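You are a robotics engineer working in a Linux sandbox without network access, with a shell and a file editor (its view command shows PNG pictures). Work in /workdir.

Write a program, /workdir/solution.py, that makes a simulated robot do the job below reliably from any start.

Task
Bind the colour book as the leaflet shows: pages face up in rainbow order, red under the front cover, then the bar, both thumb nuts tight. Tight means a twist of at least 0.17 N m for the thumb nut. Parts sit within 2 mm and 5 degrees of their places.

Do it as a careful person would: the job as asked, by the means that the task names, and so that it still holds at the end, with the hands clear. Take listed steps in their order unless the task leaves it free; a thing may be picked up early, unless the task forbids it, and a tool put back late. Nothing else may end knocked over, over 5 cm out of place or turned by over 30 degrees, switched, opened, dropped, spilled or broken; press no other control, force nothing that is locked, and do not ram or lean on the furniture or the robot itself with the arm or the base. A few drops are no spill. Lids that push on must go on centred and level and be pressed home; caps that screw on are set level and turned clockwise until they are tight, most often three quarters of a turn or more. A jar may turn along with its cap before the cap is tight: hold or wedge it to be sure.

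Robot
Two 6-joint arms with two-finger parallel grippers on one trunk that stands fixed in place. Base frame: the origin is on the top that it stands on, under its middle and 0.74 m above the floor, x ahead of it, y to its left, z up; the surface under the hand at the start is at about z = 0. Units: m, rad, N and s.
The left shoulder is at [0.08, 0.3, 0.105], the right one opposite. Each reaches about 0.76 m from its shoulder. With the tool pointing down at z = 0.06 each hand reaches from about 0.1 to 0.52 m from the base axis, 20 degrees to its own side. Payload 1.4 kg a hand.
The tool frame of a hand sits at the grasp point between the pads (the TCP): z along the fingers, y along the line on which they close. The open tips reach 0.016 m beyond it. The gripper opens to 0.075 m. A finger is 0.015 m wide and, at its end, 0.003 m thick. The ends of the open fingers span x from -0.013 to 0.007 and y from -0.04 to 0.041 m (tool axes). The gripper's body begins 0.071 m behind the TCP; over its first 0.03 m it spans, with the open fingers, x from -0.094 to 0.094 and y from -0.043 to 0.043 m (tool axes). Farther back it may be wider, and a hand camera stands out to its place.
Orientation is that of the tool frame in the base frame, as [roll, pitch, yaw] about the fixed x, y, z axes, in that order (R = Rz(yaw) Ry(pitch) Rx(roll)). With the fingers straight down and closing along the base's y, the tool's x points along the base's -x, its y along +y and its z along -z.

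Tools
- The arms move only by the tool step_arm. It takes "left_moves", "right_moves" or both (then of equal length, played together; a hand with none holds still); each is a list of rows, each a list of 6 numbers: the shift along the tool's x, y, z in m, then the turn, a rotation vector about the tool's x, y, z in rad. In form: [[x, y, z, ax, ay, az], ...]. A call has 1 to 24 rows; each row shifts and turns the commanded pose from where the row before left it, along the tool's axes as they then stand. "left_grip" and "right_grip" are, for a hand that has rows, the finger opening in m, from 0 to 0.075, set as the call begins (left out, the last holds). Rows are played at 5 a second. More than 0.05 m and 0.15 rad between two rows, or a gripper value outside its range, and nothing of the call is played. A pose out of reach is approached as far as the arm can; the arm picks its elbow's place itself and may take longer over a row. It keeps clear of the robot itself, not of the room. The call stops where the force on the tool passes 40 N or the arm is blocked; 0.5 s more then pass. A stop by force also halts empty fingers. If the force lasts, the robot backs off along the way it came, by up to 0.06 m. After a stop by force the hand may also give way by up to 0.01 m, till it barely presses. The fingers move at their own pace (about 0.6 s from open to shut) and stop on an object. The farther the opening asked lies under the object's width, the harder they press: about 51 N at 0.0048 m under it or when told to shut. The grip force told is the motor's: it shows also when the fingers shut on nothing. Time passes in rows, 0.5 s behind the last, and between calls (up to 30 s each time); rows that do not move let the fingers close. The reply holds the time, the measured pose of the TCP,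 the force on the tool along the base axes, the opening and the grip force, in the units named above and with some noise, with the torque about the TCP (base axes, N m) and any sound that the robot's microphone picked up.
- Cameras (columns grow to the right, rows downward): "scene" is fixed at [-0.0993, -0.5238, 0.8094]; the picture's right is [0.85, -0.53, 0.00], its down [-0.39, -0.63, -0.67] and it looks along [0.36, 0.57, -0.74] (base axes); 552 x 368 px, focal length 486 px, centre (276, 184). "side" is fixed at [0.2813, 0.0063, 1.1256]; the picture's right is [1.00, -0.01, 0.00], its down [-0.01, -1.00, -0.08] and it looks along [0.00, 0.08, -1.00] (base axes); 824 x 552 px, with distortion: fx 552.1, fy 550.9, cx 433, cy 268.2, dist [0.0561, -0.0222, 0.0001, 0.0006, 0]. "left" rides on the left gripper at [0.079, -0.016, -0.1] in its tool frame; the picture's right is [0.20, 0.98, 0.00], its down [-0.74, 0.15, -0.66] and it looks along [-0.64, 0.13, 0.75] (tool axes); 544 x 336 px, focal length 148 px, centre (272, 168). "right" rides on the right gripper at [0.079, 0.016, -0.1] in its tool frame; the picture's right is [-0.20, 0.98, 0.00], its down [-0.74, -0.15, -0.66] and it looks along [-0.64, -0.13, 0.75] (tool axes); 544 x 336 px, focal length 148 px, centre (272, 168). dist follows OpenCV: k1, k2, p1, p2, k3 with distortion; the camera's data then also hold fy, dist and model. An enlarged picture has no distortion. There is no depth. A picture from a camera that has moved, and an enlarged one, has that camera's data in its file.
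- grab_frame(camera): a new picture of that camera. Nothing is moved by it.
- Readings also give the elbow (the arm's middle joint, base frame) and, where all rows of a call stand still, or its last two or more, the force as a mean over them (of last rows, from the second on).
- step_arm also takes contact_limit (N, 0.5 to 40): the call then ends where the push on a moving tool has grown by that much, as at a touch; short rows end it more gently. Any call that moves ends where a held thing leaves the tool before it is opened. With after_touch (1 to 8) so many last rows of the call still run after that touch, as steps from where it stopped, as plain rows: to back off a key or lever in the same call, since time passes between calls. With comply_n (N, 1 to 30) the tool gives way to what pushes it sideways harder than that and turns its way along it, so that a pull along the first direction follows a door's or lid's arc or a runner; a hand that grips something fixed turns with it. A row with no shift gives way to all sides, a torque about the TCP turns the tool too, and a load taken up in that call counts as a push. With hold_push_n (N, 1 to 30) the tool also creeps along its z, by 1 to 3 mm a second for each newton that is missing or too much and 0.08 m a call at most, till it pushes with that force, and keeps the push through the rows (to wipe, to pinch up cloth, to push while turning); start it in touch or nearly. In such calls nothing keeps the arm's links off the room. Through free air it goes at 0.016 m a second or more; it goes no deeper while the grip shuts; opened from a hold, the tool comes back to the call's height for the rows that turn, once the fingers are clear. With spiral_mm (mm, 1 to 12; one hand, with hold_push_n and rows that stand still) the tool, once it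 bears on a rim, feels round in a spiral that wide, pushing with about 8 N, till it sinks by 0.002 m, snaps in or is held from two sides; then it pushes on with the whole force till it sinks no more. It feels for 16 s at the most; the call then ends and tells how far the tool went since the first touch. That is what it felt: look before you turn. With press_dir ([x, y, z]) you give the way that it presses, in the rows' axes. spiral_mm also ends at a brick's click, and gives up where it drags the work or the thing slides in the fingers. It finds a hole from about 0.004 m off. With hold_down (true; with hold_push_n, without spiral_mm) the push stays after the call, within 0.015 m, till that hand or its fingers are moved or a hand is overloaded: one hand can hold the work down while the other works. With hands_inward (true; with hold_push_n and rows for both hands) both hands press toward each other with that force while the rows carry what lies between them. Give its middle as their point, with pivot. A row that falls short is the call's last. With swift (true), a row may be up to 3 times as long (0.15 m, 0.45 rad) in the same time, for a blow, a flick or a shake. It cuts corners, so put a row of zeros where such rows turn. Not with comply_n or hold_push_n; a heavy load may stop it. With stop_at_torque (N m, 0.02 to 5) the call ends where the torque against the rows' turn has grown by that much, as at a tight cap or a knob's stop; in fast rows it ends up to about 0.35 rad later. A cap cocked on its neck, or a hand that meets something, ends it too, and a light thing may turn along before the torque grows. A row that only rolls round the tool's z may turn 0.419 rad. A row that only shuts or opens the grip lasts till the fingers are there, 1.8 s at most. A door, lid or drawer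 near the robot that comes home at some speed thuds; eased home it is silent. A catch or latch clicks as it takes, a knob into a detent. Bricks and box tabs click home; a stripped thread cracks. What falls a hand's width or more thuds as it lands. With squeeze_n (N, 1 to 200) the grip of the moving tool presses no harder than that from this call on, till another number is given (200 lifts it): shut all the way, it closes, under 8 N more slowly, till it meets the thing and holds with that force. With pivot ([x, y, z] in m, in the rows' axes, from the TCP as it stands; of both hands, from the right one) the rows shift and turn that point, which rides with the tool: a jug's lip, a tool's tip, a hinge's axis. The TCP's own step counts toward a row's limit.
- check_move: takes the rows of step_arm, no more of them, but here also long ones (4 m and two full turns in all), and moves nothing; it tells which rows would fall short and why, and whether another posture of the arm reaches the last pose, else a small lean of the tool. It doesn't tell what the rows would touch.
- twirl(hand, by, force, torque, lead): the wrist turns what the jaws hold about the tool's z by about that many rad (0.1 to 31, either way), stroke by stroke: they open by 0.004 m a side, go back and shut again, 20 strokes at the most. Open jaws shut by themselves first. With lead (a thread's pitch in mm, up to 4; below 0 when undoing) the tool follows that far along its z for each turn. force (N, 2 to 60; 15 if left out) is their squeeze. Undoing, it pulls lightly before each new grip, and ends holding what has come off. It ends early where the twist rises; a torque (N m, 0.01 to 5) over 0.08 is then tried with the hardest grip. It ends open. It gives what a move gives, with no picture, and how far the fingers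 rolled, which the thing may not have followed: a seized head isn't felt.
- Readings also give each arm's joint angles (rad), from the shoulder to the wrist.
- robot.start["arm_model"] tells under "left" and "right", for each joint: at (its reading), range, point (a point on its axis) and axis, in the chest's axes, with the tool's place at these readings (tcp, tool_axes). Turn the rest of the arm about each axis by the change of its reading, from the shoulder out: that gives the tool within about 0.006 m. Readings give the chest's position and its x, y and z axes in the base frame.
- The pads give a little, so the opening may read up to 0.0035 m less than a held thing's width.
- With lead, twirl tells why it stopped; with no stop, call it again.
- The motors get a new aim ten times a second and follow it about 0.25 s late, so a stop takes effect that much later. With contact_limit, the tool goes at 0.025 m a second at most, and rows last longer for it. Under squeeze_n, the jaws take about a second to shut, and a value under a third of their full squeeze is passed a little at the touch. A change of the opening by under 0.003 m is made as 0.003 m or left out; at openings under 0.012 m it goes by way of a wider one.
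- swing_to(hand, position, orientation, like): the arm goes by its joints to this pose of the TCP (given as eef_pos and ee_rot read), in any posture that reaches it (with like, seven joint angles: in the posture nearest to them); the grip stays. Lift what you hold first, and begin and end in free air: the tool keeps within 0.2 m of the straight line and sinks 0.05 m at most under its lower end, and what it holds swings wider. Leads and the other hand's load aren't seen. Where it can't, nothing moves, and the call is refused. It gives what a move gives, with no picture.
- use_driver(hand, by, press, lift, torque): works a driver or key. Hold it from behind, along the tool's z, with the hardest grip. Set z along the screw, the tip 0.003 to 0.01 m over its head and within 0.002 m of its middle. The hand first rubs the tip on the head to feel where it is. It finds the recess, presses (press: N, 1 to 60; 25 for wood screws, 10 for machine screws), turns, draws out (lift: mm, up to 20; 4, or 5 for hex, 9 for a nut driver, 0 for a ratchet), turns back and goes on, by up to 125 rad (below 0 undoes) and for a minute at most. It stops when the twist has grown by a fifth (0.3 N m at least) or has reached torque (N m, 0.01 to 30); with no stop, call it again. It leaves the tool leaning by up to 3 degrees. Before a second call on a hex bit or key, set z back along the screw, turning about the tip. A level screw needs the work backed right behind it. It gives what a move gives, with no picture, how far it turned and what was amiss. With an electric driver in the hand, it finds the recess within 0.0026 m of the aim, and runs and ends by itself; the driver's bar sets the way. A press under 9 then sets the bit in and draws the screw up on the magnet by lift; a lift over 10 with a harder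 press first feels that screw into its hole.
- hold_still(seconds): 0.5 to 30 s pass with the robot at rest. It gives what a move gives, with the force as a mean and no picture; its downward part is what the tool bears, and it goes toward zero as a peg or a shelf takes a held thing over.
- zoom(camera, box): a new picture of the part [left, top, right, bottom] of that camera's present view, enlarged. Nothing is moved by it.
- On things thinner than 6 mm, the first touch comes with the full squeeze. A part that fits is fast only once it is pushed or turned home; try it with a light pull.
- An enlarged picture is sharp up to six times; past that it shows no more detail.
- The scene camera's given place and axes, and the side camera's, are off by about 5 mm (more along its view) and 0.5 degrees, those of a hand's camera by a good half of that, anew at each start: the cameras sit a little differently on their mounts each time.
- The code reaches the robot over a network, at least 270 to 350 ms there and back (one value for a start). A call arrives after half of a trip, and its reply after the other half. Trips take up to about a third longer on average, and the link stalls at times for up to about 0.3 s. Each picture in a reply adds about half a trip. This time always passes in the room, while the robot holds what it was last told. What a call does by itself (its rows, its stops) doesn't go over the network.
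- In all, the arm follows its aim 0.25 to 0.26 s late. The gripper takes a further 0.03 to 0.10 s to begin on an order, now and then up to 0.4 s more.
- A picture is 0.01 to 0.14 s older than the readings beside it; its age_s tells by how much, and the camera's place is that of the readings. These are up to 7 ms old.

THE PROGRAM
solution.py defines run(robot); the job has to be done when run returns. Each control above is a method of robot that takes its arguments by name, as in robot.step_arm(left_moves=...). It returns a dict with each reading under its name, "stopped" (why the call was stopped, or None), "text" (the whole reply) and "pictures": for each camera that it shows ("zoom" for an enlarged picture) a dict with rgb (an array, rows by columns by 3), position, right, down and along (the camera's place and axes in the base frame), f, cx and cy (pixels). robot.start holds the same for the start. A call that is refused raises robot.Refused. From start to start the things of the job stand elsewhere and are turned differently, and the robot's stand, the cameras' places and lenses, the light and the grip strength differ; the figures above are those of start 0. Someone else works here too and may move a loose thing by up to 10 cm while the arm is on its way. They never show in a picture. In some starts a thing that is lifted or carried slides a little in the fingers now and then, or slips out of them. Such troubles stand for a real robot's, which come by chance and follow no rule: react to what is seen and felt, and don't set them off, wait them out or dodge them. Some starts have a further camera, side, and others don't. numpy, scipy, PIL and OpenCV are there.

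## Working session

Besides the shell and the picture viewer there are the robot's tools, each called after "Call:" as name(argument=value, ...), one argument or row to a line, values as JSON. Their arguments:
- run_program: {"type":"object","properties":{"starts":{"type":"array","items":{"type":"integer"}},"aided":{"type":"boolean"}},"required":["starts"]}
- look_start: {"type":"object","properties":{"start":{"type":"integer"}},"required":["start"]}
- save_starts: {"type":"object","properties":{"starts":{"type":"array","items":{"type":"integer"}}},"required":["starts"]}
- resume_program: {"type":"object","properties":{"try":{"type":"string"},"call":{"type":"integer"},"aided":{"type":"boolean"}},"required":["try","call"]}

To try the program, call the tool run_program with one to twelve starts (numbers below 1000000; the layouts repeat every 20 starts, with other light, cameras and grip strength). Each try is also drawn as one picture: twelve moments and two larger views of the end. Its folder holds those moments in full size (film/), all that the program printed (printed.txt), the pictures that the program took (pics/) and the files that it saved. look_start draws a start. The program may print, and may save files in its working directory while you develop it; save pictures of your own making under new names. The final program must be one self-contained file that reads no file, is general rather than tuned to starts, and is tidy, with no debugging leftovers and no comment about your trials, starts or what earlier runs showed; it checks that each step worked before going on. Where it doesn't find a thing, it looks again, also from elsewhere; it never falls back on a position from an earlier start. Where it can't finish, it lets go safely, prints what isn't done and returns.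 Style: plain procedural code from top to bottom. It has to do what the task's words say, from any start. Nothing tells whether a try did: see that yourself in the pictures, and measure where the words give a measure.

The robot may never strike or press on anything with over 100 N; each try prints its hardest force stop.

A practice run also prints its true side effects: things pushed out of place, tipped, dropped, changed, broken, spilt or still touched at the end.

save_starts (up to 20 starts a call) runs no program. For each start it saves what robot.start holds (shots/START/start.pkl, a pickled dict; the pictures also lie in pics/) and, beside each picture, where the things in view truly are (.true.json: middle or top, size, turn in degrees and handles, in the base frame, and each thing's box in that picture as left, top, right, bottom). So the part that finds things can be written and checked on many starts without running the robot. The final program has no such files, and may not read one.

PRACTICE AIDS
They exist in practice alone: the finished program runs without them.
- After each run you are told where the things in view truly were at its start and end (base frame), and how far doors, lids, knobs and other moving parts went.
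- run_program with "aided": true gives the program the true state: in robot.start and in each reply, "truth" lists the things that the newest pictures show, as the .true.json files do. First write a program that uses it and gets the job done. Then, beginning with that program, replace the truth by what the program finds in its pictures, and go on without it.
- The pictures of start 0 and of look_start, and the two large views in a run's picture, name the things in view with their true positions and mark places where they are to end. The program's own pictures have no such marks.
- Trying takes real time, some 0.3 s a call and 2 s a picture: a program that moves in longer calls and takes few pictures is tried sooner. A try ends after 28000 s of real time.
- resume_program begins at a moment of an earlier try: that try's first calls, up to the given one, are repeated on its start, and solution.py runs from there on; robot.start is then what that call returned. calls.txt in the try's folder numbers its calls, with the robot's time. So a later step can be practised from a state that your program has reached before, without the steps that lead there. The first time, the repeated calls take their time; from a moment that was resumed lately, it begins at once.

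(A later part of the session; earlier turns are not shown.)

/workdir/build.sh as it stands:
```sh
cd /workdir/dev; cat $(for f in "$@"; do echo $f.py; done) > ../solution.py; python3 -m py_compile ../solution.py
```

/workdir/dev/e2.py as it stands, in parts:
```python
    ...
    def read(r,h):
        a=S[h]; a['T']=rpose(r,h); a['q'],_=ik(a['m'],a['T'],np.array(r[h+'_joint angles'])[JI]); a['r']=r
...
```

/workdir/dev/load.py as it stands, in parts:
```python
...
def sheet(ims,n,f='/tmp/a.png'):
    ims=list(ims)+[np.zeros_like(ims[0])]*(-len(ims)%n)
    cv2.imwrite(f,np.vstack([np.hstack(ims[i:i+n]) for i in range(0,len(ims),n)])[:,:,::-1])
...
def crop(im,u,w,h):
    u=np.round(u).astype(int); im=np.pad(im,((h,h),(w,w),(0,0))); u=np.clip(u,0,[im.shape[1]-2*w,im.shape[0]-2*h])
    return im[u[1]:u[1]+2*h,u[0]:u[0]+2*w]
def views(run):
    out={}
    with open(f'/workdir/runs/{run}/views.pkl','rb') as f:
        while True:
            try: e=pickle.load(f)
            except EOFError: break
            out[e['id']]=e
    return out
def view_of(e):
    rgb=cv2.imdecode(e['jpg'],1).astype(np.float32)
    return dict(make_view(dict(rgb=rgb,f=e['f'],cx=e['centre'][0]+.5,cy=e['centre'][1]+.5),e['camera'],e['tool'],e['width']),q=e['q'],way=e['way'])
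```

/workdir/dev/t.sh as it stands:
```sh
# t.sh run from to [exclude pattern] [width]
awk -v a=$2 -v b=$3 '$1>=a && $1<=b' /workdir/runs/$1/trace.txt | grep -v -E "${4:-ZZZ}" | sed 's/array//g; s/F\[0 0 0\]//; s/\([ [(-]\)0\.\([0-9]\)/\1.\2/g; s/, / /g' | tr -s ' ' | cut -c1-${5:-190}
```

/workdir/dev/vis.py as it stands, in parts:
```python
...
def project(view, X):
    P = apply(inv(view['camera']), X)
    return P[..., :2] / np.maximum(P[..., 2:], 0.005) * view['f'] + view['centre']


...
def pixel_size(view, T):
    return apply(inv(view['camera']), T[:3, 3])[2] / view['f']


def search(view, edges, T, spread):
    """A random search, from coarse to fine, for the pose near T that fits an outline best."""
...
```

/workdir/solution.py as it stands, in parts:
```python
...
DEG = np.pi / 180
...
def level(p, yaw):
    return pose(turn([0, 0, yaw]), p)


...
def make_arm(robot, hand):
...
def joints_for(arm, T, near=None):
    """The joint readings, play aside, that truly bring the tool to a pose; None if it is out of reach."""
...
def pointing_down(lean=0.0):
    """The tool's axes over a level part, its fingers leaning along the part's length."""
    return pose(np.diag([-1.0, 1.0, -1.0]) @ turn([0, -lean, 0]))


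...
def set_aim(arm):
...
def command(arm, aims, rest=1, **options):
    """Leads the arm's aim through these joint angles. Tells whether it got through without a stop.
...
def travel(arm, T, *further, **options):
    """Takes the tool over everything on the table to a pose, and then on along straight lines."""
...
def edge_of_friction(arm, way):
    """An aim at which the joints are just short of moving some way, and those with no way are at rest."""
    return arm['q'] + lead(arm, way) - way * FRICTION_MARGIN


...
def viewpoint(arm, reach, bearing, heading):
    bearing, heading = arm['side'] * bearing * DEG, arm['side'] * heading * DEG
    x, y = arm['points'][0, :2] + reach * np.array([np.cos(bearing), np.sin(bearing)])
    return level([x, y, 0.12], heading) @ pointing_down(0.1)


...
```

```bash
cd /workdir; F='s/measure v\([0-9]*\) .* = fit/fit/'; for a in "21 738 742" "22 1711 1721" "29 538 552" "24 1870 1876" "32 789 798"; do set -- $a; echo "== $1"; sh dev/t.sh 026_start$1 $2 $3 "scan|STATE|> |set_aim|add_|inspect|lies|posts|book_by|screw" 150 | sed "$F" | grep -v "< .* = \(True\|None\)"; done; echo == 27; sh dev/t.sh 026_start27 981 1010 " measure|turn_nut|book_by" 150
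```

```text
== 21
 738 1239 fit[nut (349.3 241.6 49.7 y-102.0 t0.2) s[.93 .99] h0.15 hs0.94 c(4
 739 1244 travel L (270.3 -48.4 60.7 y-141.9 t0.0) = True [-.4 -1. .8 -2.1 .6 -2.9]
 740 1244 fit[nut (260.1 -46.2 17.8 y37.7 t0.1) s[.94 .96] h0.11 hs0.91 c(45 
 740 1244 travel L (260.1 -46.2 60.5 y-116.6 t0.0) = False [ 9.6 -2.9 1.1 -4. -1. -444.7]
 740 1244 < pick = False 
 741 1247 move L (269.6 -49.1 80.0 y-142.1 t0.2) = True (([ 2.7 -1.3 .9 -2.4 -2.6 1.1]) ([-.3 -.4 -3.8]))
 742 1249 travel L (260.1 -46.2 60.5 y-142.3 t0.0) = True [ .8 .1 -3.9 5.2 7. 6. ]
== 22
1711 2422 travel L (295.6 410.0 120.0 y-155.0 t5.7) = True [ 3.1 1.5 4.6 7.5 -11.4 20.5]
1712 2425 travel R (260.7 -171.7 60.7 y169.0 t0.0) = True [-1.2 -.2 -1.3 .4 3.6 .1]
1713 2425 fit[nut (260.7 -172.7 17.8 y-11.7 t0.4) s[.93 .96] h0.03 hs0.63 
1714 2428 move R (260.7 -172.7 25.5 y168.3 t0.0) = True (([-1.8 .1 -1.3 -.3 5.3 4.2]) ([.4 1.6 2.7]))
1716 2432 STOP step_arm stopped in row 5 (right hand): the held thing left the tool; the commanded pose is now the measured one
1716 2432 move R (259.1 -172.6 80.0 y168.6 t0.3) = False (([-.7 0. 0. 4.8 -8.2 2.1]) ([ .4 -.1 .1]))
1716 2432 check_load R = None None
1718 2435 < pick = False 
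1719 2438 travel R (260.7 -172.7 60.5 y168.3 t0.0) = True [-.8 .4 -.7 -2.4 4.5 -.7]
1720 2438 fit[nut (269.6 -168.7 17.4 y-5.1 t0.4) s[.92 .97] h0.10 hs0.76 c
1721 2440 move R (260.2 -172.2 80.0 y168.4 t0.4) = True (([ .2 -.1 1.2 3.5 -6. -.9]) ([-2.4 -.4 -5.5]))
== 29
 538 809 fit[front cover (387.8 -145.5 64.3 y0.3 t0.6) s[.66 .9 .92 .
 538 809 check_load R = v538 (-1.5 -.0 -12.4 y-.3 t0.6) w52.8 z [60.9 59.9] 
 539 813 travel R (211.4 60.1 16.9 y-179.7 t0.6) = True [-1.4 1. 1.6 7.7 1. -.6]
 541 817 move R (210.1 61.1 80.0 y-179.8 t0.6) = True (([ 1.1 .8 -2. -3. 6. 0. ]) ([-.5 -.7 -4.1]))
 542 821 travel R (295.5 -409.9 120.0 y155.0 t5.7) = True [ .4 -2.3 -.1 -10.3 1.5 1.9]
 543 826 travel L (210.0 60.0 48.2 y180.0 t0.0) = True [ .3 -0. -.5 -1.7 4.8 8.6]
 544 826 fit[front cover (207.4 61.0 4.9 y-.0 t0.3) s[.83 .91 .93 .96] h
 545 829 move L (207.4 61.0 14.1 y180.0 t0.0) = True (([-1.8 2.7 2.1 6.9 10. 4.4]) ([2.8 .8 6.7]))
 546 831 lower_shoulder L .0020 = True tool (205.5 63.9 16.5 y-179.7 t0.9) F[.1 2. 3.6]
 548 836 move L (205.6 62.8 80.0 y-179.6 t0.9) = True (([-.6 -.5 2.3 -4. -2.6 2.1]) ([-.4 -2.1 -3.2]))
 549 836 fit[front cover (205.8 62.1 71.6 y0.3 t0.5) s[.57 .62 .82 .98]
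 549 836 fit[front cover (205.8 62.1 71.5 y0.2 t0.5) s[.57 .6 .82 .98
 549 836 check_load L = None (.0 -.0 -9.2 y0.0 t0.0) w53.0 z [69.6 68.3] 
 550 840 travel L (207.4 61.0 17.1 y180.0 t0.0) = True [-1. -.2 -.3 -0. 4.9 6.5]
 552 844 move L (206.3 61.0 80.0 y-179.6 t0.4) = True (([ .7 -.3 1.4 -3.1 -.4 .1]) ([-2.2 -.1 -4.8]))
 552 844 < pick = False 
== 24
1870 2392 fit[front cover (358.4 -16.4 31.1 y-86.4 t0.5) s[.89 .95 
1871 2395 move L (360.7 -16.1 80.0 y93.6 t0.7) = True (([ .3 .3 -16.7 -.3 -.6 .7]) ([-6.4 8.2 -3.2]))
1872 2400 travel L (241.7 225.8 59.3 y88.8 t10.0) = True [-.2 -.6 -1.2 6.2 4.9 1.5]
1873 2400 fit[bar (242.3 225.5 13.5 y-91.2 t3.7) s[.73 .86 .9 .92] h0.56 hs
1874 2402 move L (241.6 225.6 23.8 y88.2 t10.8) = True (([-.8 .6 1.4 -1.6 -4.2 9.8]) ([ 7.2 -.4 1.1]))
1875 2404 lower_shoulder L .0014 = True tool (239.9 226.2 23.9 y88.7 t10.8) F[-3.5 2.9 2.7]
== 32
 789 1158 fit[bar (358.5 108.5 38.8 y-84.0 t0.5) s[.93 .96 .98 .98] h0.15 hs
 791 1167 travel L (266.5 -63.5 60.7 y-126.8 t0.0) = True [-.3 .8 -.9 .6 3.5 -1.1]
 792 1167 fit[nut (288.9 -69.7 18.3 y4.5 t1.0) s[.96 .98] h0.09 hs0.54 c(45 .9
 793 1169 move L (266.3 -62.8 80.0 y-126.8 t0.3) = True (([ .7 -.4 -.2 -.7 3.2 1.4]) ([-1. 1.4 -3.9]))
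 794 1171 travel L (288.9 -69.7 61.0 y-124.0 t0.0) = True [-.5 1.4 2.1 .3 -2.6 -2.8]
 795 1171 fit[nut (288.2 -70.0 18.3 y30.1 t1.2) s[.97 .98] h0.28 hs0.79 c(43 .
 795 1171 travel L (288.2 -70.0 61.0 y-98.5 t0.0) = False [ -.3 1.6 2.2 -.6 -1. -448.1]
 795 1171 < pick = False 
 796 1174 move L (287.9 -68.4 80.0 y-124.2 t0.1) = True (([-.9 -.2 .3 1.8 2.1 -2.3]) ([-3.8 5.7 -4.7]))
 797 1176 travel L (288.2 -70.0 61.0 y-124.2 t0.0) = True [ .2 -.4 2. -2.3 -1. -1.9]
 798 1176 fit[nut (287.2 -70.3 18.6 y30.0 t1.3) s[.96 .98] h0.28 hs0.76 c(43 
== 27
 981 1785 travel L (351.4 34.8 59.6 y-112.3 t0.0) = True [ 1.2 .7 -3.8 5.2 7.9 2.6]
 983 1787 check_load L = v983 (-.7 -.1 -4.9 y-171.2 t0.9) w23.8 z [38.3] 
 983 1787 clear_of_bar = True 
 984 1790 move L (352.7 35.1 55.2 y-115.2 t0.6) = True (([ .3 1.7 -6.7 17.8 7.5 -1.7]) ([-4.3 1. 22.3]))
 985 1793 move L (352.9 35.0 55.2 y-132.4 t0.6) = True (([ .9 -1. -5.4 6.6 6.2 41.8]) ([-7.6 3.6 10.5]))
 986 1793 check_load L = v986 (-.1 -.1 -1.2 y-165.8 t1.0) w23.7 z [36.5] 
 986 1793 clear_of_bar = False 
 986 1793 give_stroke = None span 3.84 h -.30 twist .340 tight False
 987 1795 move L (353.7 34.1 49.7 y-130.1 t1.1) = True (([-.8 -1.8 1.8 -8.1 -.7 1.4]) ([ .1 -.8 1.3]))
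 989 1799 move L (353.2 32.6 80.0 y-130.0 t0.8) = True (([-.8 .8 -6.3 8.1 12.9 -.1]) ([-.7 1.2 -3.6]))
 990 1803 travel L (350.9 35.5 80.0 y152.7 t0.0) = True [ .3 .8 .2 -2.9 -.3 -2.5]
 992 1806 travel L (350.9 35.5 80.0 y152.7 t0.0) = True [ .2 -.9 -.6 -4.4 1.6 -.4]
 994 1806 inspect_nut = [(353.0 32.6 50.1 y-115.9 t0.0) -.0002] 
 995 1812 travel L (353.0 32.6 59.8 y-112.4 t0.0) = True [ 0. .6 -6.1 9.6 14. 1.2]
 997 1814 check_load L = v997 (.0 -.1 -2.8 y176.2 t1.3) w23.4 z [38.4] 
 997 1814 clear_of_bar = False 
 998 1817 move L (353.0 33.1 53.3 y-112.3 t0.9) = True (([-.8 0. .5 -1.7 2.1 -1.8]) ([-1.8 .1 -1.3]))
1000 1820 move L (352.2 33.1 80.0 y-112.4 t1.0) = True (([-.9 1. -6.4 9.1 12.8 .2]) ([-.9 1. -5. ]))
1001 1825 travel L (353.1 32.9 80.0 y142.7 t0.0) = True [ .5 .2 -.5 2.3 1.2 -2.9]
1003 1825 inspect_nut = [(352.4 32.9 50.2 y-116.0 t0.0) -.0004] 
1004 1832 travel L (352.4 32.9 59.9 y-112.4 t0.0) = True [ 1.1 .2 -3.9 7.1 7.2 2.4]
1006 1834 check_load L = v1006 (.3 -.1 -5.3 y176.6 t1.0) w23.4 z [38.3] 
1006 1834 clear_of_bar = True 
1007 1838 move L (353.6 32.8 55.7 y-115.2 t0.6) = True (([ -2.4 2.8 -13.6 33.4 24.8 21.1]) ([-5.5 2.3 26.3]))
1008 1838 check_load L = v1008 (.3 -.1 -.1 y176.5 t1.4) w23.4 z [29.6] 
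1008 1838 clear_of_bar = False 
1008 1838 give_stroke = None span 3.84 h -.31 twist .260 tight False
1009 1840 move L (351.6 35.3 41.8 y-114.1 t3.0) = True (([ 1.4 -3. 8.5 -21.7 -15.4 -1.9]) ([-7. 3.7 .4]))
```

```bash
cd /workdir; cat > /tmp/z.py <<'E'
import re,sys,glob,numpy as np
for s in sys.argv[1:]:
    on=False;out=[]
    for l in open(f'runs/{s}/trace.txt'):
        if '> screw_down' in l: on=True; out.append('\n  ')
        if '< screw_down' in l: on=False
        if not on: continue
        m=re.search(r'(travel|move) [LR] \([-\d.]+ [-\d.]+ ([-\d.]+) y([-\d.]+).*= True (?:\(array\()?\[(.*?)\]',l)
        if m:
            e=np.array(m[4].replace(',',' ').split(),float)
            if m[1]=='travel': out.append(('| i%.0f' if m[2]=='80.0' else 'd%.0f')%e[2])
            elif m[2]=='80.0': out.append('u%.0f'%e[2])
        m=re.search(r'check_load . = v\d+ \([-\d.]+ [-\d.]+ ([-\d.]+)',l)
        if m: out.append('(%.0f)'%(15.7+float(m[1])))
    print(s,' '.join(out))
E
python3 /tmp/z.py 026_start27 026_start20 026_start28 026_start29 026_start22; sh dev/t.sh 026_start27 786 830 " measure|book_by|check_load" 150
```

```text
026_start27 
   | i2 d-2 (8) u-2 | i0 d-3 (10) u-1 | i0 d-2 (8) u-2 | i0 d-2 (9) u-2 | i-0 d-1 (8) u-2 | i-0 d-3 (9) u-1 | i1 d-2 (9) u-1 | i1 d-2 (9) u-2 | i1 d-1 (8) (8) u-3 | i-0 
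   | i2 d-6 (13) u-2 | i2 d-6 (13) u-3 | i1 d-4 (11) u-3 | i1 d-5 (12) u-4 | i1 d-5 (12) u-6 | i1 d-6 (12) u-5 | i0 d-4 (10) u-6 | i1 d-4 (10) u-6 | i-0 d-4 (11) u-6 | i-0 d-4 (10) u-6 | i0 d-4 (11) (12) u-4 | i1 d-4 (11) (14) u-6 | i0 | i-1 d-6 (13) u-6 | i-0 d-4 (10) (16) u-8 | i1 d-4 (10) (15) u-4 | i-1 d-6 (12) u-7 | i1 d-4 (11) (16) u-7 | i-0 d-3 (10) (12) u-6 | i-1 d-5 (11) (16) u-5 | i-1 
   | i-0 
   | i-0 
   | i1 
   | i1 | i1 
   | i1 
   | i0 
   | i2
026_start20 
   | i2 d-2 (8) u-2 | i0 d0 (8) u0 | i1 d1 (7) u-2 | i0 d0 (8) u-2 | i0 d-1 (8) u-1 | i-0 d-1 (7) u-0 | i0 d-0 (8) u-2 | i-1 d-0 (10) u1 | i1 d-1 (8) u-1 | i-0 d-0 (7) (8) u-0 | i-0 
   | i3 d-0 (9) u2 | i2 d-1 (7) u2 | i1 d-2 (9) u1 | i0 d-1 (7) u0 | i1 d-1 (9) u-0 | i-0 d-0 (8) u-1 | i0 d-1 (9) u-2 | i1 d-0 (9) u-0 | i0 d-0 (9) u-2 | i-0 d-1 (7) (7) u-2 | i-0
026_start28 
   | i2 d-0 (10) u-0 | i0 d-1 (7) u-2 | i0 d-1 (7) u-2 | i0 d-2 (8) u-4 | i1 d-2 (8) u-1 | i-0 d-2 (8) u-1 | i-0 d-1 (7) u-0 | i1 d-0 (10) u-0 | i-1 d0 (8) u0 | i0 d-2 (8) (8) u-1 | i1 
   | i0 d-5 (11) u-1 | i2 d-5 (11) u-3 | i0 | i0 d-4 (10) u1 | i-1 d-1 (8) u-1 | i1 d-3 (9) u0 | i0 d-3 (9) u-1 | i-0 d-3 (9) u-1 | i0 d-4 (10) u-2 | i0 d-1 (7) u-1 | i-1 d-2 (8) (8) u-2 | i0 | i-0 
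   | i-1
026_start29 
   | i-1 d-0 (10) u-1 | i1 d-1 (9) u0 | i0 d2 (8) u-1 | i-1 d2 (8) u-1 | i0 d0 (9) u-1 | i0 d1 (9) u-0 | i1 d0 (9) u-1 | i0 d0 (9) u1 | i-1 d-0 (10) u1 | i0 d-1 (8) (8) u-1 | i-1 
   | i2 d-4 (10) u-0 | i1 d-1 (10) u1 | i1 d0 (10) u-3 | i0 d-1 (8) u-3 | i0 d0 (9) u-3 | i0 d-2 (9) u-1 | i1 d-1 (9) u-1 | i0 d0 (10) u-1 | i-1 d-2 (9) u-2 | i1 d-2 (9) (9) u-4 | i-0
026_start22 
   | i-1 d1 (8) u0 | i1 d-0 (9) u0 | i0 d-2 (9) u0 | i0 d-1 (7) u1 | i1 d-1 (9) u-2 | i-1 d-3 (9) u-1 | i0 d-2 (9) u-2 | i0 d-3 (9) u-3 | i0 d-4 (10) u-2 | i-1 d-4 (10) (11) u-3 | i-2 
   | i3 d-1 (7) u1 | i1 d0 (9) u1 | i0 d-0 (8) u2 | i1 d-1 (8) u1 | i2 d-0 (9) u2 | i0 d-1 (9) u1 | i-1 d-2 (8) u1 | i-0 d-2 (9) u3 | i-0 d-2 (8) u1 | i-0 d-2 (8) (8) u0 | i-2
 786 1345 inspect_nut = [(350.4 133.6 49.8 y-81.7 t0.0) -.0007] 
 786 1345 < screw_down = True 
 786 1345 < add_nut = True 
 786 1345 STATE ('add_nut' 1)
 786 1345 > add_nut [L R] 1
 786 1345 > fetch [L R] second nut L (346.5 37.8 60.6 y-91.8 t0.0)
 786 1345 > pick L second nut (.0 .0 7.7 y25.7 t0.0)
 788 1354 travel L (267.6 -76.8 60.7 y12.7 t0.0) = True [ 1. .5 -1. 2.8 1.8 1.2]
 790 1356 move L (268.9 -80.4 26.3 y13.0 t0.0) = True (([ .9 1.7 .7 -1.6 -2.1 2.7]) ([-.5 3.7 1.6]))
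 792 1361 move L (270.0 -78.4 80.0 y13.1 t0.1) = True (([ .8 .4 -8.1 16.2 6.6 1.9]) ([-.3 -.1 -4.2]))
 793 1361 < pick = True 
 793 1361 < fetch = True 
 793 1361 > set_on L 1
 794 1368 travel L (350.4 36.5 89.5 y162.5 t0.8) = True [ 1.4 .8 -1. 2.1 -2.2 3.8]
 797 1368 sight_tip = [ .5 -.6 0. ] 
 798 1372 move L (343.8 38.5 71.1 y162.8 t0.8) = True (([ .1 1.5 -3.5 9.4 5.6 -.7]) ([10.7 -8. 3.7]))
 827 1404 lower_shoulder L .0102 = True z [44.2] F[-6.2 5.2 -.2]
 829 1404 < set_on = True 
```

```bash
cd /workdir; cat > /tmp/l.py <<'E'
exec(open('dev/load.py').read())
def states(run):
    S=[]
    with open(f'/workdir/runs/{run}/states.pkl','rb') as f:
        while True:
            try: S.append(pickle.load(f))
            except EOFError: return S
for r in ('27','22','20'):
  for s in states('026_start'+r)[::3]+states('026_start'+r)[-1:]:
    print(r,s['call'],(s['arms'][0]['lag']*1e3).round().astype(int).tolist())
V=views('026_start27'); arm=states('026_start27')[-1]['arms'][0]
for i in (786,789,793,795,799,983,991,994,997,1002): print(i,V[i]['q'],V[i]['way'],V[i]['tool'][:3,3])
print(arm['limits'])
E
python3 /tmp/l.py; sed -n '790,795p' runs/026_start27/calls.txt
```

```text
27 98 [[-6, -18, -19, -18, -14, -13], [7, 17, 12, 17, 14, 14]]
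27 294 [[-7, -22, -15, -23, -11, -11], [6, 16, 18, 17, 13, 14]]
27 434 [[-8, -22, -12, -23, -11, -11], [5, 14, 18, 15, 13, 11]]
27 591 [[-6, -25, -11, -26, -11, -14], [6, 13, 21, 15, 13, 9]]
27 786 [[-8, -24, -9, -25, -10, -14], [7, 13, 20, 8, 13, 9]]
22 92 [[-7, -19, -21, -19, -17, -13], [6, 16, 15, 16, 18, 15]]
22 810 [[-8, -20, -18, -17, -18, -12], [4, 20, 13, 13, 18, 12]]
22 1158 [[-9, -21, -20, -18, -22, -11], [2, 19, 12, 16, 17, 13]]
22 1508 [[-11, -21, -24, -17, -22, -9], [2, 22, 15, 18, 18, 14]]
22 1710 [[-11, -24, -20, -13, -22, -8], [2, 21, 6, 15, 18, 17]]
20 85 [[-5, -20, -18, -22, -19, -16], [6, 15, 16, 16, 19, 14]]
20 248 [[-5, -20, -16, -21, -17, -12], [4, 14, 15, 18, 17, 14]]
20 440 [[-5, -18, -16, -19, -16, -15], [3, 16, 11, 20, 17, 12]]
20 623 [[-6, -18, -16, -21, -17, -19], [2, 14, 12, 21, 17, 10]]
20 832 [[-3, -18, -22, -19, -18, -19], [6, 18, 13, 23, 19, 5]]
786 [0.427 0.387 1.544 1.238 1.576 0.784] [-1.  1. -1.  1.  1.  1.] [0.35  0.133 0.08 ]
789 [ 1.159  0.614  1.278  1.272  1.56  -1.765] [ 1.  1.  1. -1. -1. -1.] [ 0.269 -0.076  0.059]
793 [ 1.157  0.64   1.187  1.354  1.562 -1.758] [ 1. -1. -1.  1. -1.  1.] [ 0.271 -0.078  0.071]
795 [0.69  0.674 1.069 1.419 1.586 0.393] [-1.  1. -1.  1.  1.  1.] [0.352 0.037 0.088]
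799 [0.704 0.647 1.196 1.327 1.581 0.4  ] [ 1. -1.  1. -1. -1.  1.] [0.344 0.04  0.068]
983 [0.62  0.477 1.512 1.187 1.563 1.808] [-1.  1.  1. -1. -1.  1.] [0.353 0.035 0.055]
991 [0.709 0.69  1.074 1.402 1.567 0.225] [ 1.  1. -1.  1.  1. -1.] [0.351 0.036 0.081]
994 [0.711 0.696 1.07  1.401 1.565 0.233] [ 1.  1. -1.  1.  1.  1.] [0.351 0.034 0.08 ]
997 [0.624 0.49  1.501 1.191 1.569 1.809] [-1.  1.  1. -1.  1.  1.] [0.353 0.033 0.053]
1002 [0.729 0.72  1.029 1.421 1.57  0.068] [ 1.  1. -1.  1.  1. -1.] [0.353 0.033 0.08 ]
[[-2.583 -1.536  0.035 -1.536  0.035 -2.059]
 [ 3.019  2.059  3.054  1.536  3.107  2.059]]
790 1356.5 s step_arm
791 1359.1 s step_arm
792 1361.2 s step_arm
793 1361.5 s zoom
794 1367.5 s step_arm
795 1367.9 s zoom
```

```bash
cd /workdir; cp solution.py dev/sol_026.txt; cat > dev/e9.py <<'E'


def run(robot):
    np.set_printoptions(precision=1, suppress=True, linewidth=200)
    arm = make_arm(robot, 'left')
    P = level([0.35, 0.03, 0.10], -90 * DEG) @ pointing_down()
    f = open('log.txt', 'w')
    def ref(tag):
        out = []
        for s in (1, -1):
            q = joints_for(arm, P)
            command(arm, [q - s * 0.05 * np.array([1, 1, -1, 1, 1, 1]), q - s * 0.02 * np.array([1, 1, -1, 1, 1, 1]), q], rest=2)
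            out.append((arm['aims'] - arm['q']) * 1e3)
        print(tag, 'mean', (out[0] + out[1]) / 2, 'half', (out[0] - out[1]) / 2, file=f, flush=True)
    travel(arm, P, learn=False)
    ref('first'); ref('again')
    for i in range(40):
        way = np.array([0, 0, 0, 1, -1, 1.0]) * (1 if i // 4 % 2 else -1)
        command(arm, [edge_of_friction(arm, way) + way * 0.002 * (i % 4)])
    travel(arm, P, learn=False)
    ref('creeps')
    for k in range(2):
        for i in range(5):
            for h in (60, -150):
                travel(arm, level(P[:3, 3], h * DEG) @ pointing_down(), learn=False)
        travel(arm, P, learn=False)
        ref('strokes')
    for i in range(8):
        travel(arm, viewpoint(arm, 0.26, 25, 25), learn=False, rest=0)
        travel(arm, P, learn=False)
    ref('travels')
    for i in range(6): robot.hold_still(seconds=30)
    ref('waited')
    for i in range(3):
        q = arm['q']; set_aim(arm); print('moved', (arm['q'] - q) * 1e3, file=f)
        ref('set')
E
sh build.sh const geo vis det arm e9
```

```text
(no output)
```

Call:
run_program(
  starts=[27],
  aided=true,
)

```text
start 27: the program ran to its end; ended at 590 s after 138 calls; force stops 0; side effects: none; picture: runs/027_start27/film.png
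truly, at the start (base frame, m): back cover middle [0.335, 0.079, 0.024], turned -85.0 degrees; pink page middle [0.39, 0.323, 0.016], turned 0.0 degrees; purple page middle [0.394, -0.316, 0.016], turned 0.0 degrees; blue page middle [0.393, -0.064, 0.016], turned 0.0 degrees; green page middle [0.39, 0.491, 0.016], turned 0.0 degrees; yellow page middle [0.39, 0.239, 0.016], turned 0.0 degrees; orange page middle [0.393, -0.232, 0.016], turned 0.0 degrees; red page middle [0.39, 0.407, 0.016], turned 0.0 degrees; front cover middle [0.393, -0.148, 0.016], turned 0.0 degrees; binding bar middle [0.265, 0.315, 0.01], turned -90.0 degrees; thumb nut middle [0.268, -0.08, 0.012], turned -180.0 degrees; thumb nut middle [0.279, -0.153, 0.012], turned -70.0 degrees; left page board middle [0.35, 0.365, 0.007], turned -90.0 degrees; right page board middle [0.353, -0.19, 0.007], turned -90.0 degrees; washing basket middle [0.608, 0.48, 0.03], turned -90.0 degrees; blue t-shirt middle [0.611, 0.489, 0.036], its own corners (two of the hem, then the upper outer ends) [[0.532, 0.485, 0.005], [0.604, 0.493, 0.005], [0.66, 0.391, 0.005], [0.556, 0.566, 0.005]], the middle of its top edge [0.695, 0.467, 0.009], 21% lying open
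truly, at the end (base frame, m): back cover middle [0.335, 0.079, 0.024], turned -85.0 degrees; pink page middle [0.39, 0.323, 0.016], turned 0.0 degrees; purple page middle [0.394, -0.316, 0.016], turned 0.0 degrees; blue page middle [0.393, -0.064, 0.016], turned 0.0 degrees; green page middle [0.39, 0.491, 0.016], turned 0.0 degrees; yellow page middle [0.39, 0.239, 0.016], turned 0.0 degrees; orange page middle [0.393, -0.232, 0.016], turned 0.0 degrees; red page middle [0.39, 0.407, 0.016], turned 0.0 degrees; front cover middle [0.393, -0.148, 0.016], turned 0.0 degrees; binding bar middle [0.265, 0.315, 0.01], turned -90.0 degrees; thumb nut middle [0.268, -0.08, 0.012], turned -180.0 degrees; thumb nut middle [0.279, -0.153, 0.012], turned -70.0 degrees; right page board middle [0.353, -0.19, 0.007], turned -90.0 degrees; colour book leaflet middle [0.599, 0.054, 0.133], turned -89.0 degrees; left page board middle [0.35, 0.365, 0.007], turned -90.0 degrees
```

```bash
cd /workdir; cat runs/027_start27/log.txt; tail -12 runs/027_start27/calls.txt
```

```text
first mean [-1.1 -1.5 -8.1  3.1  0.4 -0.8] half [  5.4   9.5 -13.1   7.9   9.3   9. ]
again mean [ -0.7   1.4 -11.4   7.5   1.1   1.7] half [  6.4   4.5 -20.6   9.3  11.6  10.9]
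creeps mean [ 2.1 -2.  -7.8  1.3  1.7  2.4] half [ 7.3  1.3 -9.   5.7 12.5  8.8]
strokes mean [-0.6 -0.9 -0.1  3.9  4.2  5.7] half [ 6.4  7.4 -8.7  5.4 10.2  8.9]
strokes mean [ -0.3   3.9 -12.6   6.6   5.   13.1] half [ 6.1  2.6 -7.6  4.1 11.  10.6]
travels mean [ -0.8   3.4 -12.8   6.2   4.   12.5] half [ 7.9  3.6 -9.1  5.  11.4 12.4]
waited mean [ -1.8   3.5 -19.2  11.4   2.9  12.5] half [  7.4   0.2 -12.8   6.1  11.2   9. ]
moved [ 1.3 -0.7  0.7 -0.7  0.7  1.3]
set mean [-0.5 -1.2 -5.7  2.5 -0.5 -0.7] half [ 6.6  4.3 -9.3  7.1 10.2 11.7]
moved [ 1.2  1.8 -2.6  2.3  1.3  1.2]
set mean [ 2.1 -6.2 -1.6 -1.5 -0.4  1.4] half [ 6.9  0.  -8.9  2.5  9.8  9.4]
moved [ 0.8  0.3 -0.7  0.5  1.4  1.8]
set mean [-1.1 -0.5 -9.1  4.9 -0.9 -1.8] half [  7.2   0.2 -13.2   5.   10.3   9.7]
127 568.7 s hold_still
128 571.0 s step_arm
129 573.2 s step_arm
130 574.3 s swing_to
131 576.5 s step_arm
132 578.8 s step_arm
133 579.8 s swing_to
134 582.0 s step_arm
135 584.3 s step_arm
136 585.3 s swing_to
137 587.6 s step_arm
138 589.8 s step_arm
```

```bash
cd /workdir; F='s/measure v\([0-9]*\) [a-z ]*\(([^)]*)\) .* = fit/\2 fit/; s/measure_posts v[0-9]* \(([^)]*)\).* = posts/\1 posts/'; for s in 20 21 22 24 25 27 28 32 33; do grep -E " measure|> find" runs/026_start$s/trace.txt | grep -B1 "> find" | grep -v "^--" | sed "$F" | sed 's/\([ [(-]\)0\.\([0-9]\)/\1.\2/g; s/, / /g' | tr -s ' ' | paste - - | sed 's/\t.*\] / >/' | cut -c1-190 | head -6 | sed "s/^/$s/"; done; cat > /tmp/v.py <<'E'
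exec(open('dev/load.py').read())
V=views('026_start32'); ims=[]
for i in [k for k in V if k>=1018]:
    v=view_of(V[i]); u=project(v,np.array([.236,.068,.012]))
    if 10<u[0]<534 and 10<u[1]<326 and v['clear'][int(u[1]),int(u[0])]>0:
        r=int(.024/pixel_size(v,level([.236,.068,.012],0))); ims.append(cv2.resize(crop(v['rgb'].astype(np.uint8),u,r,r),(200,200),interpolation=cv2.INTER_CUBIC)); print(i,r,end='; ')
sheet(ims[:12],6)
E
python3 /tmp/v.py
```

```text
20 386 589 (385.5 -219.8 17.0 y0.7 t0.0) fit[page (385.0 -220.5 17.6 y0.6 t0.3) s[.98 .99 .99 .99] h0.31 hs0.84 c(28 .92 .86)]  >orange page
21 216 324 (341.9 192.1 6.0 y-89.8 t0.0) posts[(341.7 191.7 6.0 y-89.9 t0.0) [.8 .99] n[52 40]]  >green page
22 100 143 (330.2 -9.5 5.0 y-83.0 t0.0) posts[(330.9 -9.5 5.0 y-83.0 t0.0) [.03 .47] n[39 7]]  >book
22 376 487 (210.0 30.0 3.0 y0.0 t0.0) fit[page (215.0 13.6 17.2 y0.5 t5.2) s[.03 .04 .65 .99] h-.03 hs0.07 c(36 .10 .62)]  >purple page
24 862 1118 (365.3 147.2 17.0 y-1.2 t0.0) fit[page (365.6 146.3 17.9 y-1.1 t0.3) s[.95 .96 .97 .99] h0.36 hs0.94 c(41 .84 .93)]  >yellow page
24 870 1128 (365.3 147.3 17.5 y-1.1 t0.0) fit[page (365.5 146.9 18.0 y-1.1 t0.4) s[.93 .93 .97 .99] h0.34 hs0.91 c(41 .83 .96)]  >yellow page
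24 878 1138 (365.0 147.3 17.7 y-1.0 t0.0) fit[page (365.8 147.1 18.0 y-1.1 t0.4) s[.95 .96 .97 .99] h0.36 hs0.90 c(41 .85 .91)]  >yellow page
24 885 1148 (365.2 147.5 17.6 y-1.0 t0.0) fit[page (365.4 146.9 18.0 y-1.1 t0.3) s[.93 .96 .97 .99] h0.36 hs0.98 c(41 .84 .99)]  >yellow page
242867 4040 (391.7 -23.2 39.6 y-89.5 t0.0) fit[bar (391.7 -24.3 38.0 y-89.7 t0.2) s[.96 .99] h0.16 hs0.50 c(27 .58 .94)]  >book
242897 4092 (393.6 -22.6 39.6 y-89.5 t0.0) fit[bar (392.3 -24.2 39.0 y-90.0 t0.1) s[.97 .99] h0.15 hs0.53 c(28 .56 1.00)]  >book
25 110 147 (340.3 -11.8 5.0 y-91.3 t0.0) posts[(338.9 -11.9 4.9 y-91.3 t0.0) [.0 .0] n[1 0]]  >book
25 345 486 (357.5 132.5 17.0 y-1.7 t0.0) fit[page (357.1 132.6 17.7 y-1.7 t0.4) s[.98 .98 .99 1.0] h0.38 hs0.99 c(44 .91 .97)]  >yellow page
25 505 709 (364.6 336.8 17.0 y177.9 t0.0) fit[page (362.8 333.5 14.1 y178.5 t3.7) s[.07 .48 .83 .89] h0.04 hs0.14 c(7 .89 .81)]  >red page
251403 1808 (364.4 -6.3 37.3 y-92.5 t0.0) fit[bar (386.1 -8.0 30.5 y-92.2 t0.2) s[.04 .96 .99] h0.19 hs0.30 c(30 .66 .99)]  >book
271083 1988 (388.6 71.6 38.6 y-125.7 t0.0) fit[bar (387.3 70.3 38.8 y-125.8 t0.3) s[.96 .98] h0.00 hs0.00 c(33 .70 .65)]  >book
28 947 1747 (366.5 80.8 39.3 y-100.6 t0.0) fit[bar (371.3 80.3 37.4 y-104.0 t0.0) s[.95 .96] h0.00 hs0.00 c(32 .76 .61)]  >book
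32 602 902 (210.0 60.0 4.0 y0.0 t0.0) fit[front cover (223.0 53.7 13.5 y-1.6 t2.7) s[.08 .4 .89 .91] h-.01 hs0.19 c(35 .27 .84)]  >front cover
321005 1650 (210.0 60.0 12.0 y0.0 t0.0) fit[nut (209.4 58.0 4.0 y0.1 t0.1) s[.08 .15] h-.00 hs0.07 c(59 .03 .75)]  >second nut
321018 1676 (236.2 57.1 11.1 y0.3 t0.0) fit[nut (238.8 64.9 16.6 y-6.6 t2.0) s[.18 .38] h-.07 hs0.36 c(44 .95 .50)]  >second nut
33 171 242 (210.0 60.0 3.0 y0.0 t0.0) fit[page (213.8 68.4 22.0 y-.3 t6.4) s[.06 .06 .82 .99] h-.03 hs0.05 c(86 .05 .62)]  >purple page
1018 127; 1021 17; 1023 17; 1030 25; 1032 13; 1034 13; 1042 11; 
```

View /tmp/a.png

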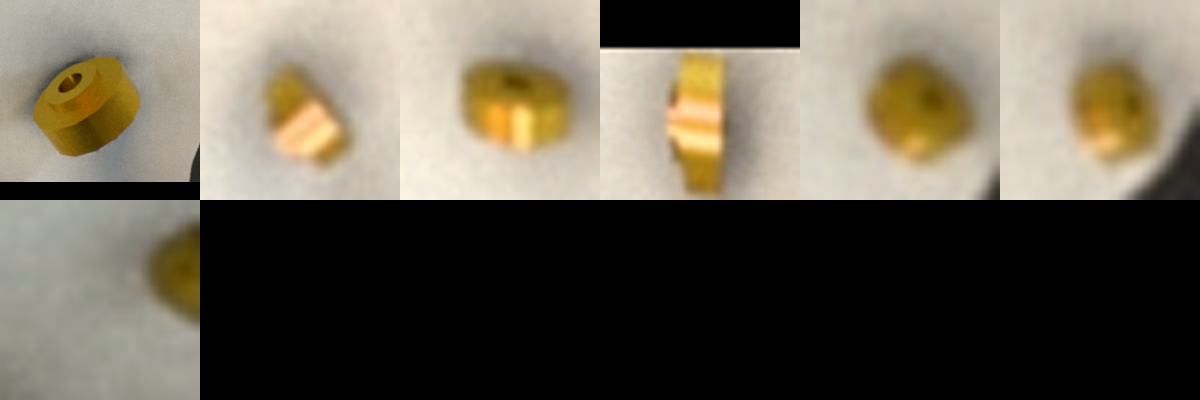

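```bash
cd /workdir; ls; ls dev; cat build.sh; wc -l dev/*.py; cat dev/const.py dev/geo.py
```

```text
__pycache__
build.sh
dev
mont.py
pics
runs
shots
solution.py
start0
arm.py
cal1.py
cal2.py
const.py
det.py
e1.py
e2.py
e3.py
e4.py
e5.py
e6.py
e7.py
e8.py
e9.py
ed.py
embed.py
geo.py
hand.py
kin.py
load.py
lows.py
lows2.py
mkstate.py
n1.py
nut.py
nuts.py
seek.py
show.sh
sol_026.txt
stat.py
t.sh
trace.py
vis.py
vis0.py
cd /workdir/dev; cat $(for f in "$@"; do echo $f.py; done) > ../solution.py; python3 -m py_compile ../solution.py
   350 dev/arm.py
    41 dev/cal1.py
    45 dev/cal2.py
    67 dev/const.py
    98 dev/det.py
    37 dev/e1.py
    70 dev/e2.py
    85 dev/e3.py
   111 dev/e4.py
    27 dev/e5.py
    45 dev/e6.py
    50 dev/e7.py
    16 dev/e8.py
    36 dev/e9.py
     8 dev/ed.py
    10 dev/embed.py
    57 dev/geo.py
   350 dev/hand.py
    42 dev/kin.py
    35 dev/load.py
    24 dev/lows.py
    19 dev/lows2.py
    27 dev/mkstate.py
   123 dev/n1.py
   233 dev/nut.py
    22 dev/nuts.py
   170 dev/seek.py
    17 dev/stat.py
    98 dev/trace.py
   238 dev/vis.py
    27 dev/vis0.py
  2578 total
"""Binds the colour book: threads the pages, the front cover and the bar on the posts, and tightens both nuts.

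Each hand's camera finds the parts by their outlines, and the same sightings calibrate the arms.
Units are m, rad, N and s. Poses are 4 x 4 matrices in the base frame.
"""
import cv2
import numpy as np
from scipy.optimize import linear_sum_assignment
from scipy.spatial.transform import Rotation

inv = np.linalg.inv
norm = np.linalg.norm
MM = 0.001
DEG = np.pi / 180

# The kit. The layers are listed from the back cover up, as the leaflet shows them.
LAYERS = ['pink page', 'purple page', 'blue page', 'green page', 'yellow page', 'orange page', 'red page',
          'front cover', 'bar']
NUTS = ['first nut', 'second nut']
HUE_AND_SATURATION = {'pink page': (-20, 0.42), 'purple page': (-80, 0.58), 'blue page': (-143, 0.68),
                      'green page': (110, 0.58), 'yellow page': (41, 0.68), 'orange page': (24, 0.78),
                      'red page': (5, 0.85), 'front cover': (36, 0.25)}
SIZE = {'page': (0.150, 0.054, 0.003), 'front cover': (0.150, 0.054, 0.004), 'back cover': (0.150, 0.054, 0.005),
        'bar': (0.150, 0.018, 0.008), 'nut': (0.0253, 0.0253, 0.012)}
LAID_OUT_ON = {'page': 0.014, 'front cover': 0.014, 'back cover': 0.0, 'bar': 0.006, 'nut': 0.006}
HOLE_X, HOLE_Y, HOLE_RADIUS, BORE_RADIUS = 0.048, 0.018, 0.0035, 0.0033
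NUT_FLATS, NUT_WHEEL, LEAD_IN, PITCH = 14, 0.0091, 0.0043, 0.001
POST_RADIUS, POST_LENGTH, THREAD_LENGTH, TIP_RADIUS, CHAMFER = 0.00295, 0.043, 0.011, 0.002, 0.0015

# The robot. A finger's outline is given from its inner face, in tool axes.
JOINTS = [0, 1, 3, 4, 5, 6]
FRICTION = np.array([[-5, -21, -19, -18, -16, -16], [5, 17, 14, 16, 16, 15]]) / 1000
STIFFNESS = np.array([80, 80, 80, 10, 10, 10])
FRICTION_MARGIN, LEAST_CREEP = np.array([2, 2, 2, 4, 4, 4]) / 1000, 0.0018
ERROR_MEAN = np.r_[np.zeros(6), -0.003, -0.001, 0, -0.001, -0.002, -0.0015, np.zeros(12)]
ERROR_SPREAD = np.r_[[0.025] * 5, 0.05, 0.002, 0.001, 0.0005, 0.001, 0.002, 0.001, [6 * MM] * 3, 0.01, 0.025, 0.025,
                     [0.5 * MM] * 3, [0.006] * 3]
FINGER = MM * np.array([[6.1, 25.1, -55.3], [5.8, 7.7, -13.3], [5.7, 2.9, 13.6], [6.0, 0.5, 15.7],
                        [-6.4, 0.0, 13.4], [-60.6, 2.4, -48.0]])
FINGER_EDGES = [(12, 0.3, 0.95), (14, 0.0, 1.0), (1, 0.5, 0.5), (3, 0.2, 0.8), (14, 0.02, 0.6)]
PALM = np.array([[x, y, z] for x, z in ((-0.08, -0.056), (0.02, -0.064), (0.02, -0.12), (-0.08, -0.12))
                 for y in (-0.06, 0.06)])
OPEN, TRAVEL_HEIGHT = 0.075, 0.08

# How each kind is handled: how far below its top the fingertips go, the squeeze, and where it waits beside the posts.
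GRIP_DEPTH = {'page': 0.0055, 'front cover': 0.0065, 'bar': 0.0062, 'nut': 0.008}
SQUEEZE = {'page': 35, 'front cover': 35, 'bar': 35, 'nut': 50}
ASIDE = {'page': 0.0155, 'front cover': 0.0155, 'bar': 0.045}
HOVER, CLEARANCE = 0.035, 0.0022

# Tightening: the twist to reach, the most to risk, the most it may grow with each rad, and the least that is felt.
# The hand presses down on the nut so that the book doesn't turn along, the harder the greater the twist.
TIGHT, TOO_TIGHT, TWIST_PER_RAD, FELT_TWIST = 0.225, 0.27, 0.75, 0.06
PRESS, PRESS_PER_TWIST, MOST_PRESS = 11, 60, 32

# Places to look from, for the left arm: distance from its shoulder, bearing and the tool's heading in degrees.
VIEWPOINTS = [(0.27, 0, 0), (0.30, 35, 10), (0.18, 5, 35), (0.21, -35, -50), (0.32, -35, 0), (0.33, -42, -85),
              (0.30, -62, -55), (0.17, -45, -30), (0.34, -10, 40), (0.34, 15, -40), (0.21, 55, 55), (0.35, 45, 90)]
SURVEYED = 6

# Pictures. Spreads tell how far a guessed pose may be off, as shifts and turns.
OPPONENT = np.array([[0.2, 0.7, 0.4], [0.2, -0.7, 0.4], [0.2, 0, -0.8]], np.float32)
FAINT_EDGE, EDGE_NOISE = 2.5, 0.8
ROUGH = np.array([6 * MM, 6 * MM, 7 * MM, 0.05, 0.05, 0.06])
NEAR = np.array([3 * MM, 3 * MM, 2 * MM, 0.03, 0.03, 0.03])
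LEVEL = np.array([1, 1, 0.4, 0.15, 0.15, 1])
HALF_TURN = np.diag([-1.0, -1.0, 1.0, 1.0])


# ---------------------------------------------------------------- poses

def turn(vector):
    return cv2.Rodrigues(np.asarray(vector, float))[0]


def turn_of(R):
    return Rotation.from_matrix(R).as_rotvec()


def pose(R=np.eye(3), p=(0, 0, 0)):
    T = np.eye(4)
    T[:3, :3], T[:3, 3] = R, p
    return T


def shift(x=0.0, y=0.0, z=0.0):
    return pose(p=(x, y, z))


def level(p, yaw):
    return pose(turn([0, 0, yaw]), p)


def yaw_of(T):
    return np.arctan2(T[1, 0], T[0, 0])


def tilt_of(T):
    return np.arccos(min(1.0, abs(T[2, 2])))


def wrap(angle):
    return (angle + np.pi) % (2 * np.pi) - np.pi


def apply(T, X):
    return np.asarray(X) @ T[:3, :3].T + T[:3, 3]


def gap(A, B):
    """The shift and turn, in base axes, that lead from pose B to pose A."""
    return np.r_[A[:3, 3] - B[:3, 3], turn_of(A[:3, :3] @ B[:3, :3].T)]


def moved(T, d):
    return pose(turn(d[3:]) @ T[:3, :3], T[:3, 3] + d[:3])


def distance(A, B):
    return norm((A - B)[:2, 3])


def levelled(T):
    return level(T[:3, 3], yaw_of(T))
```

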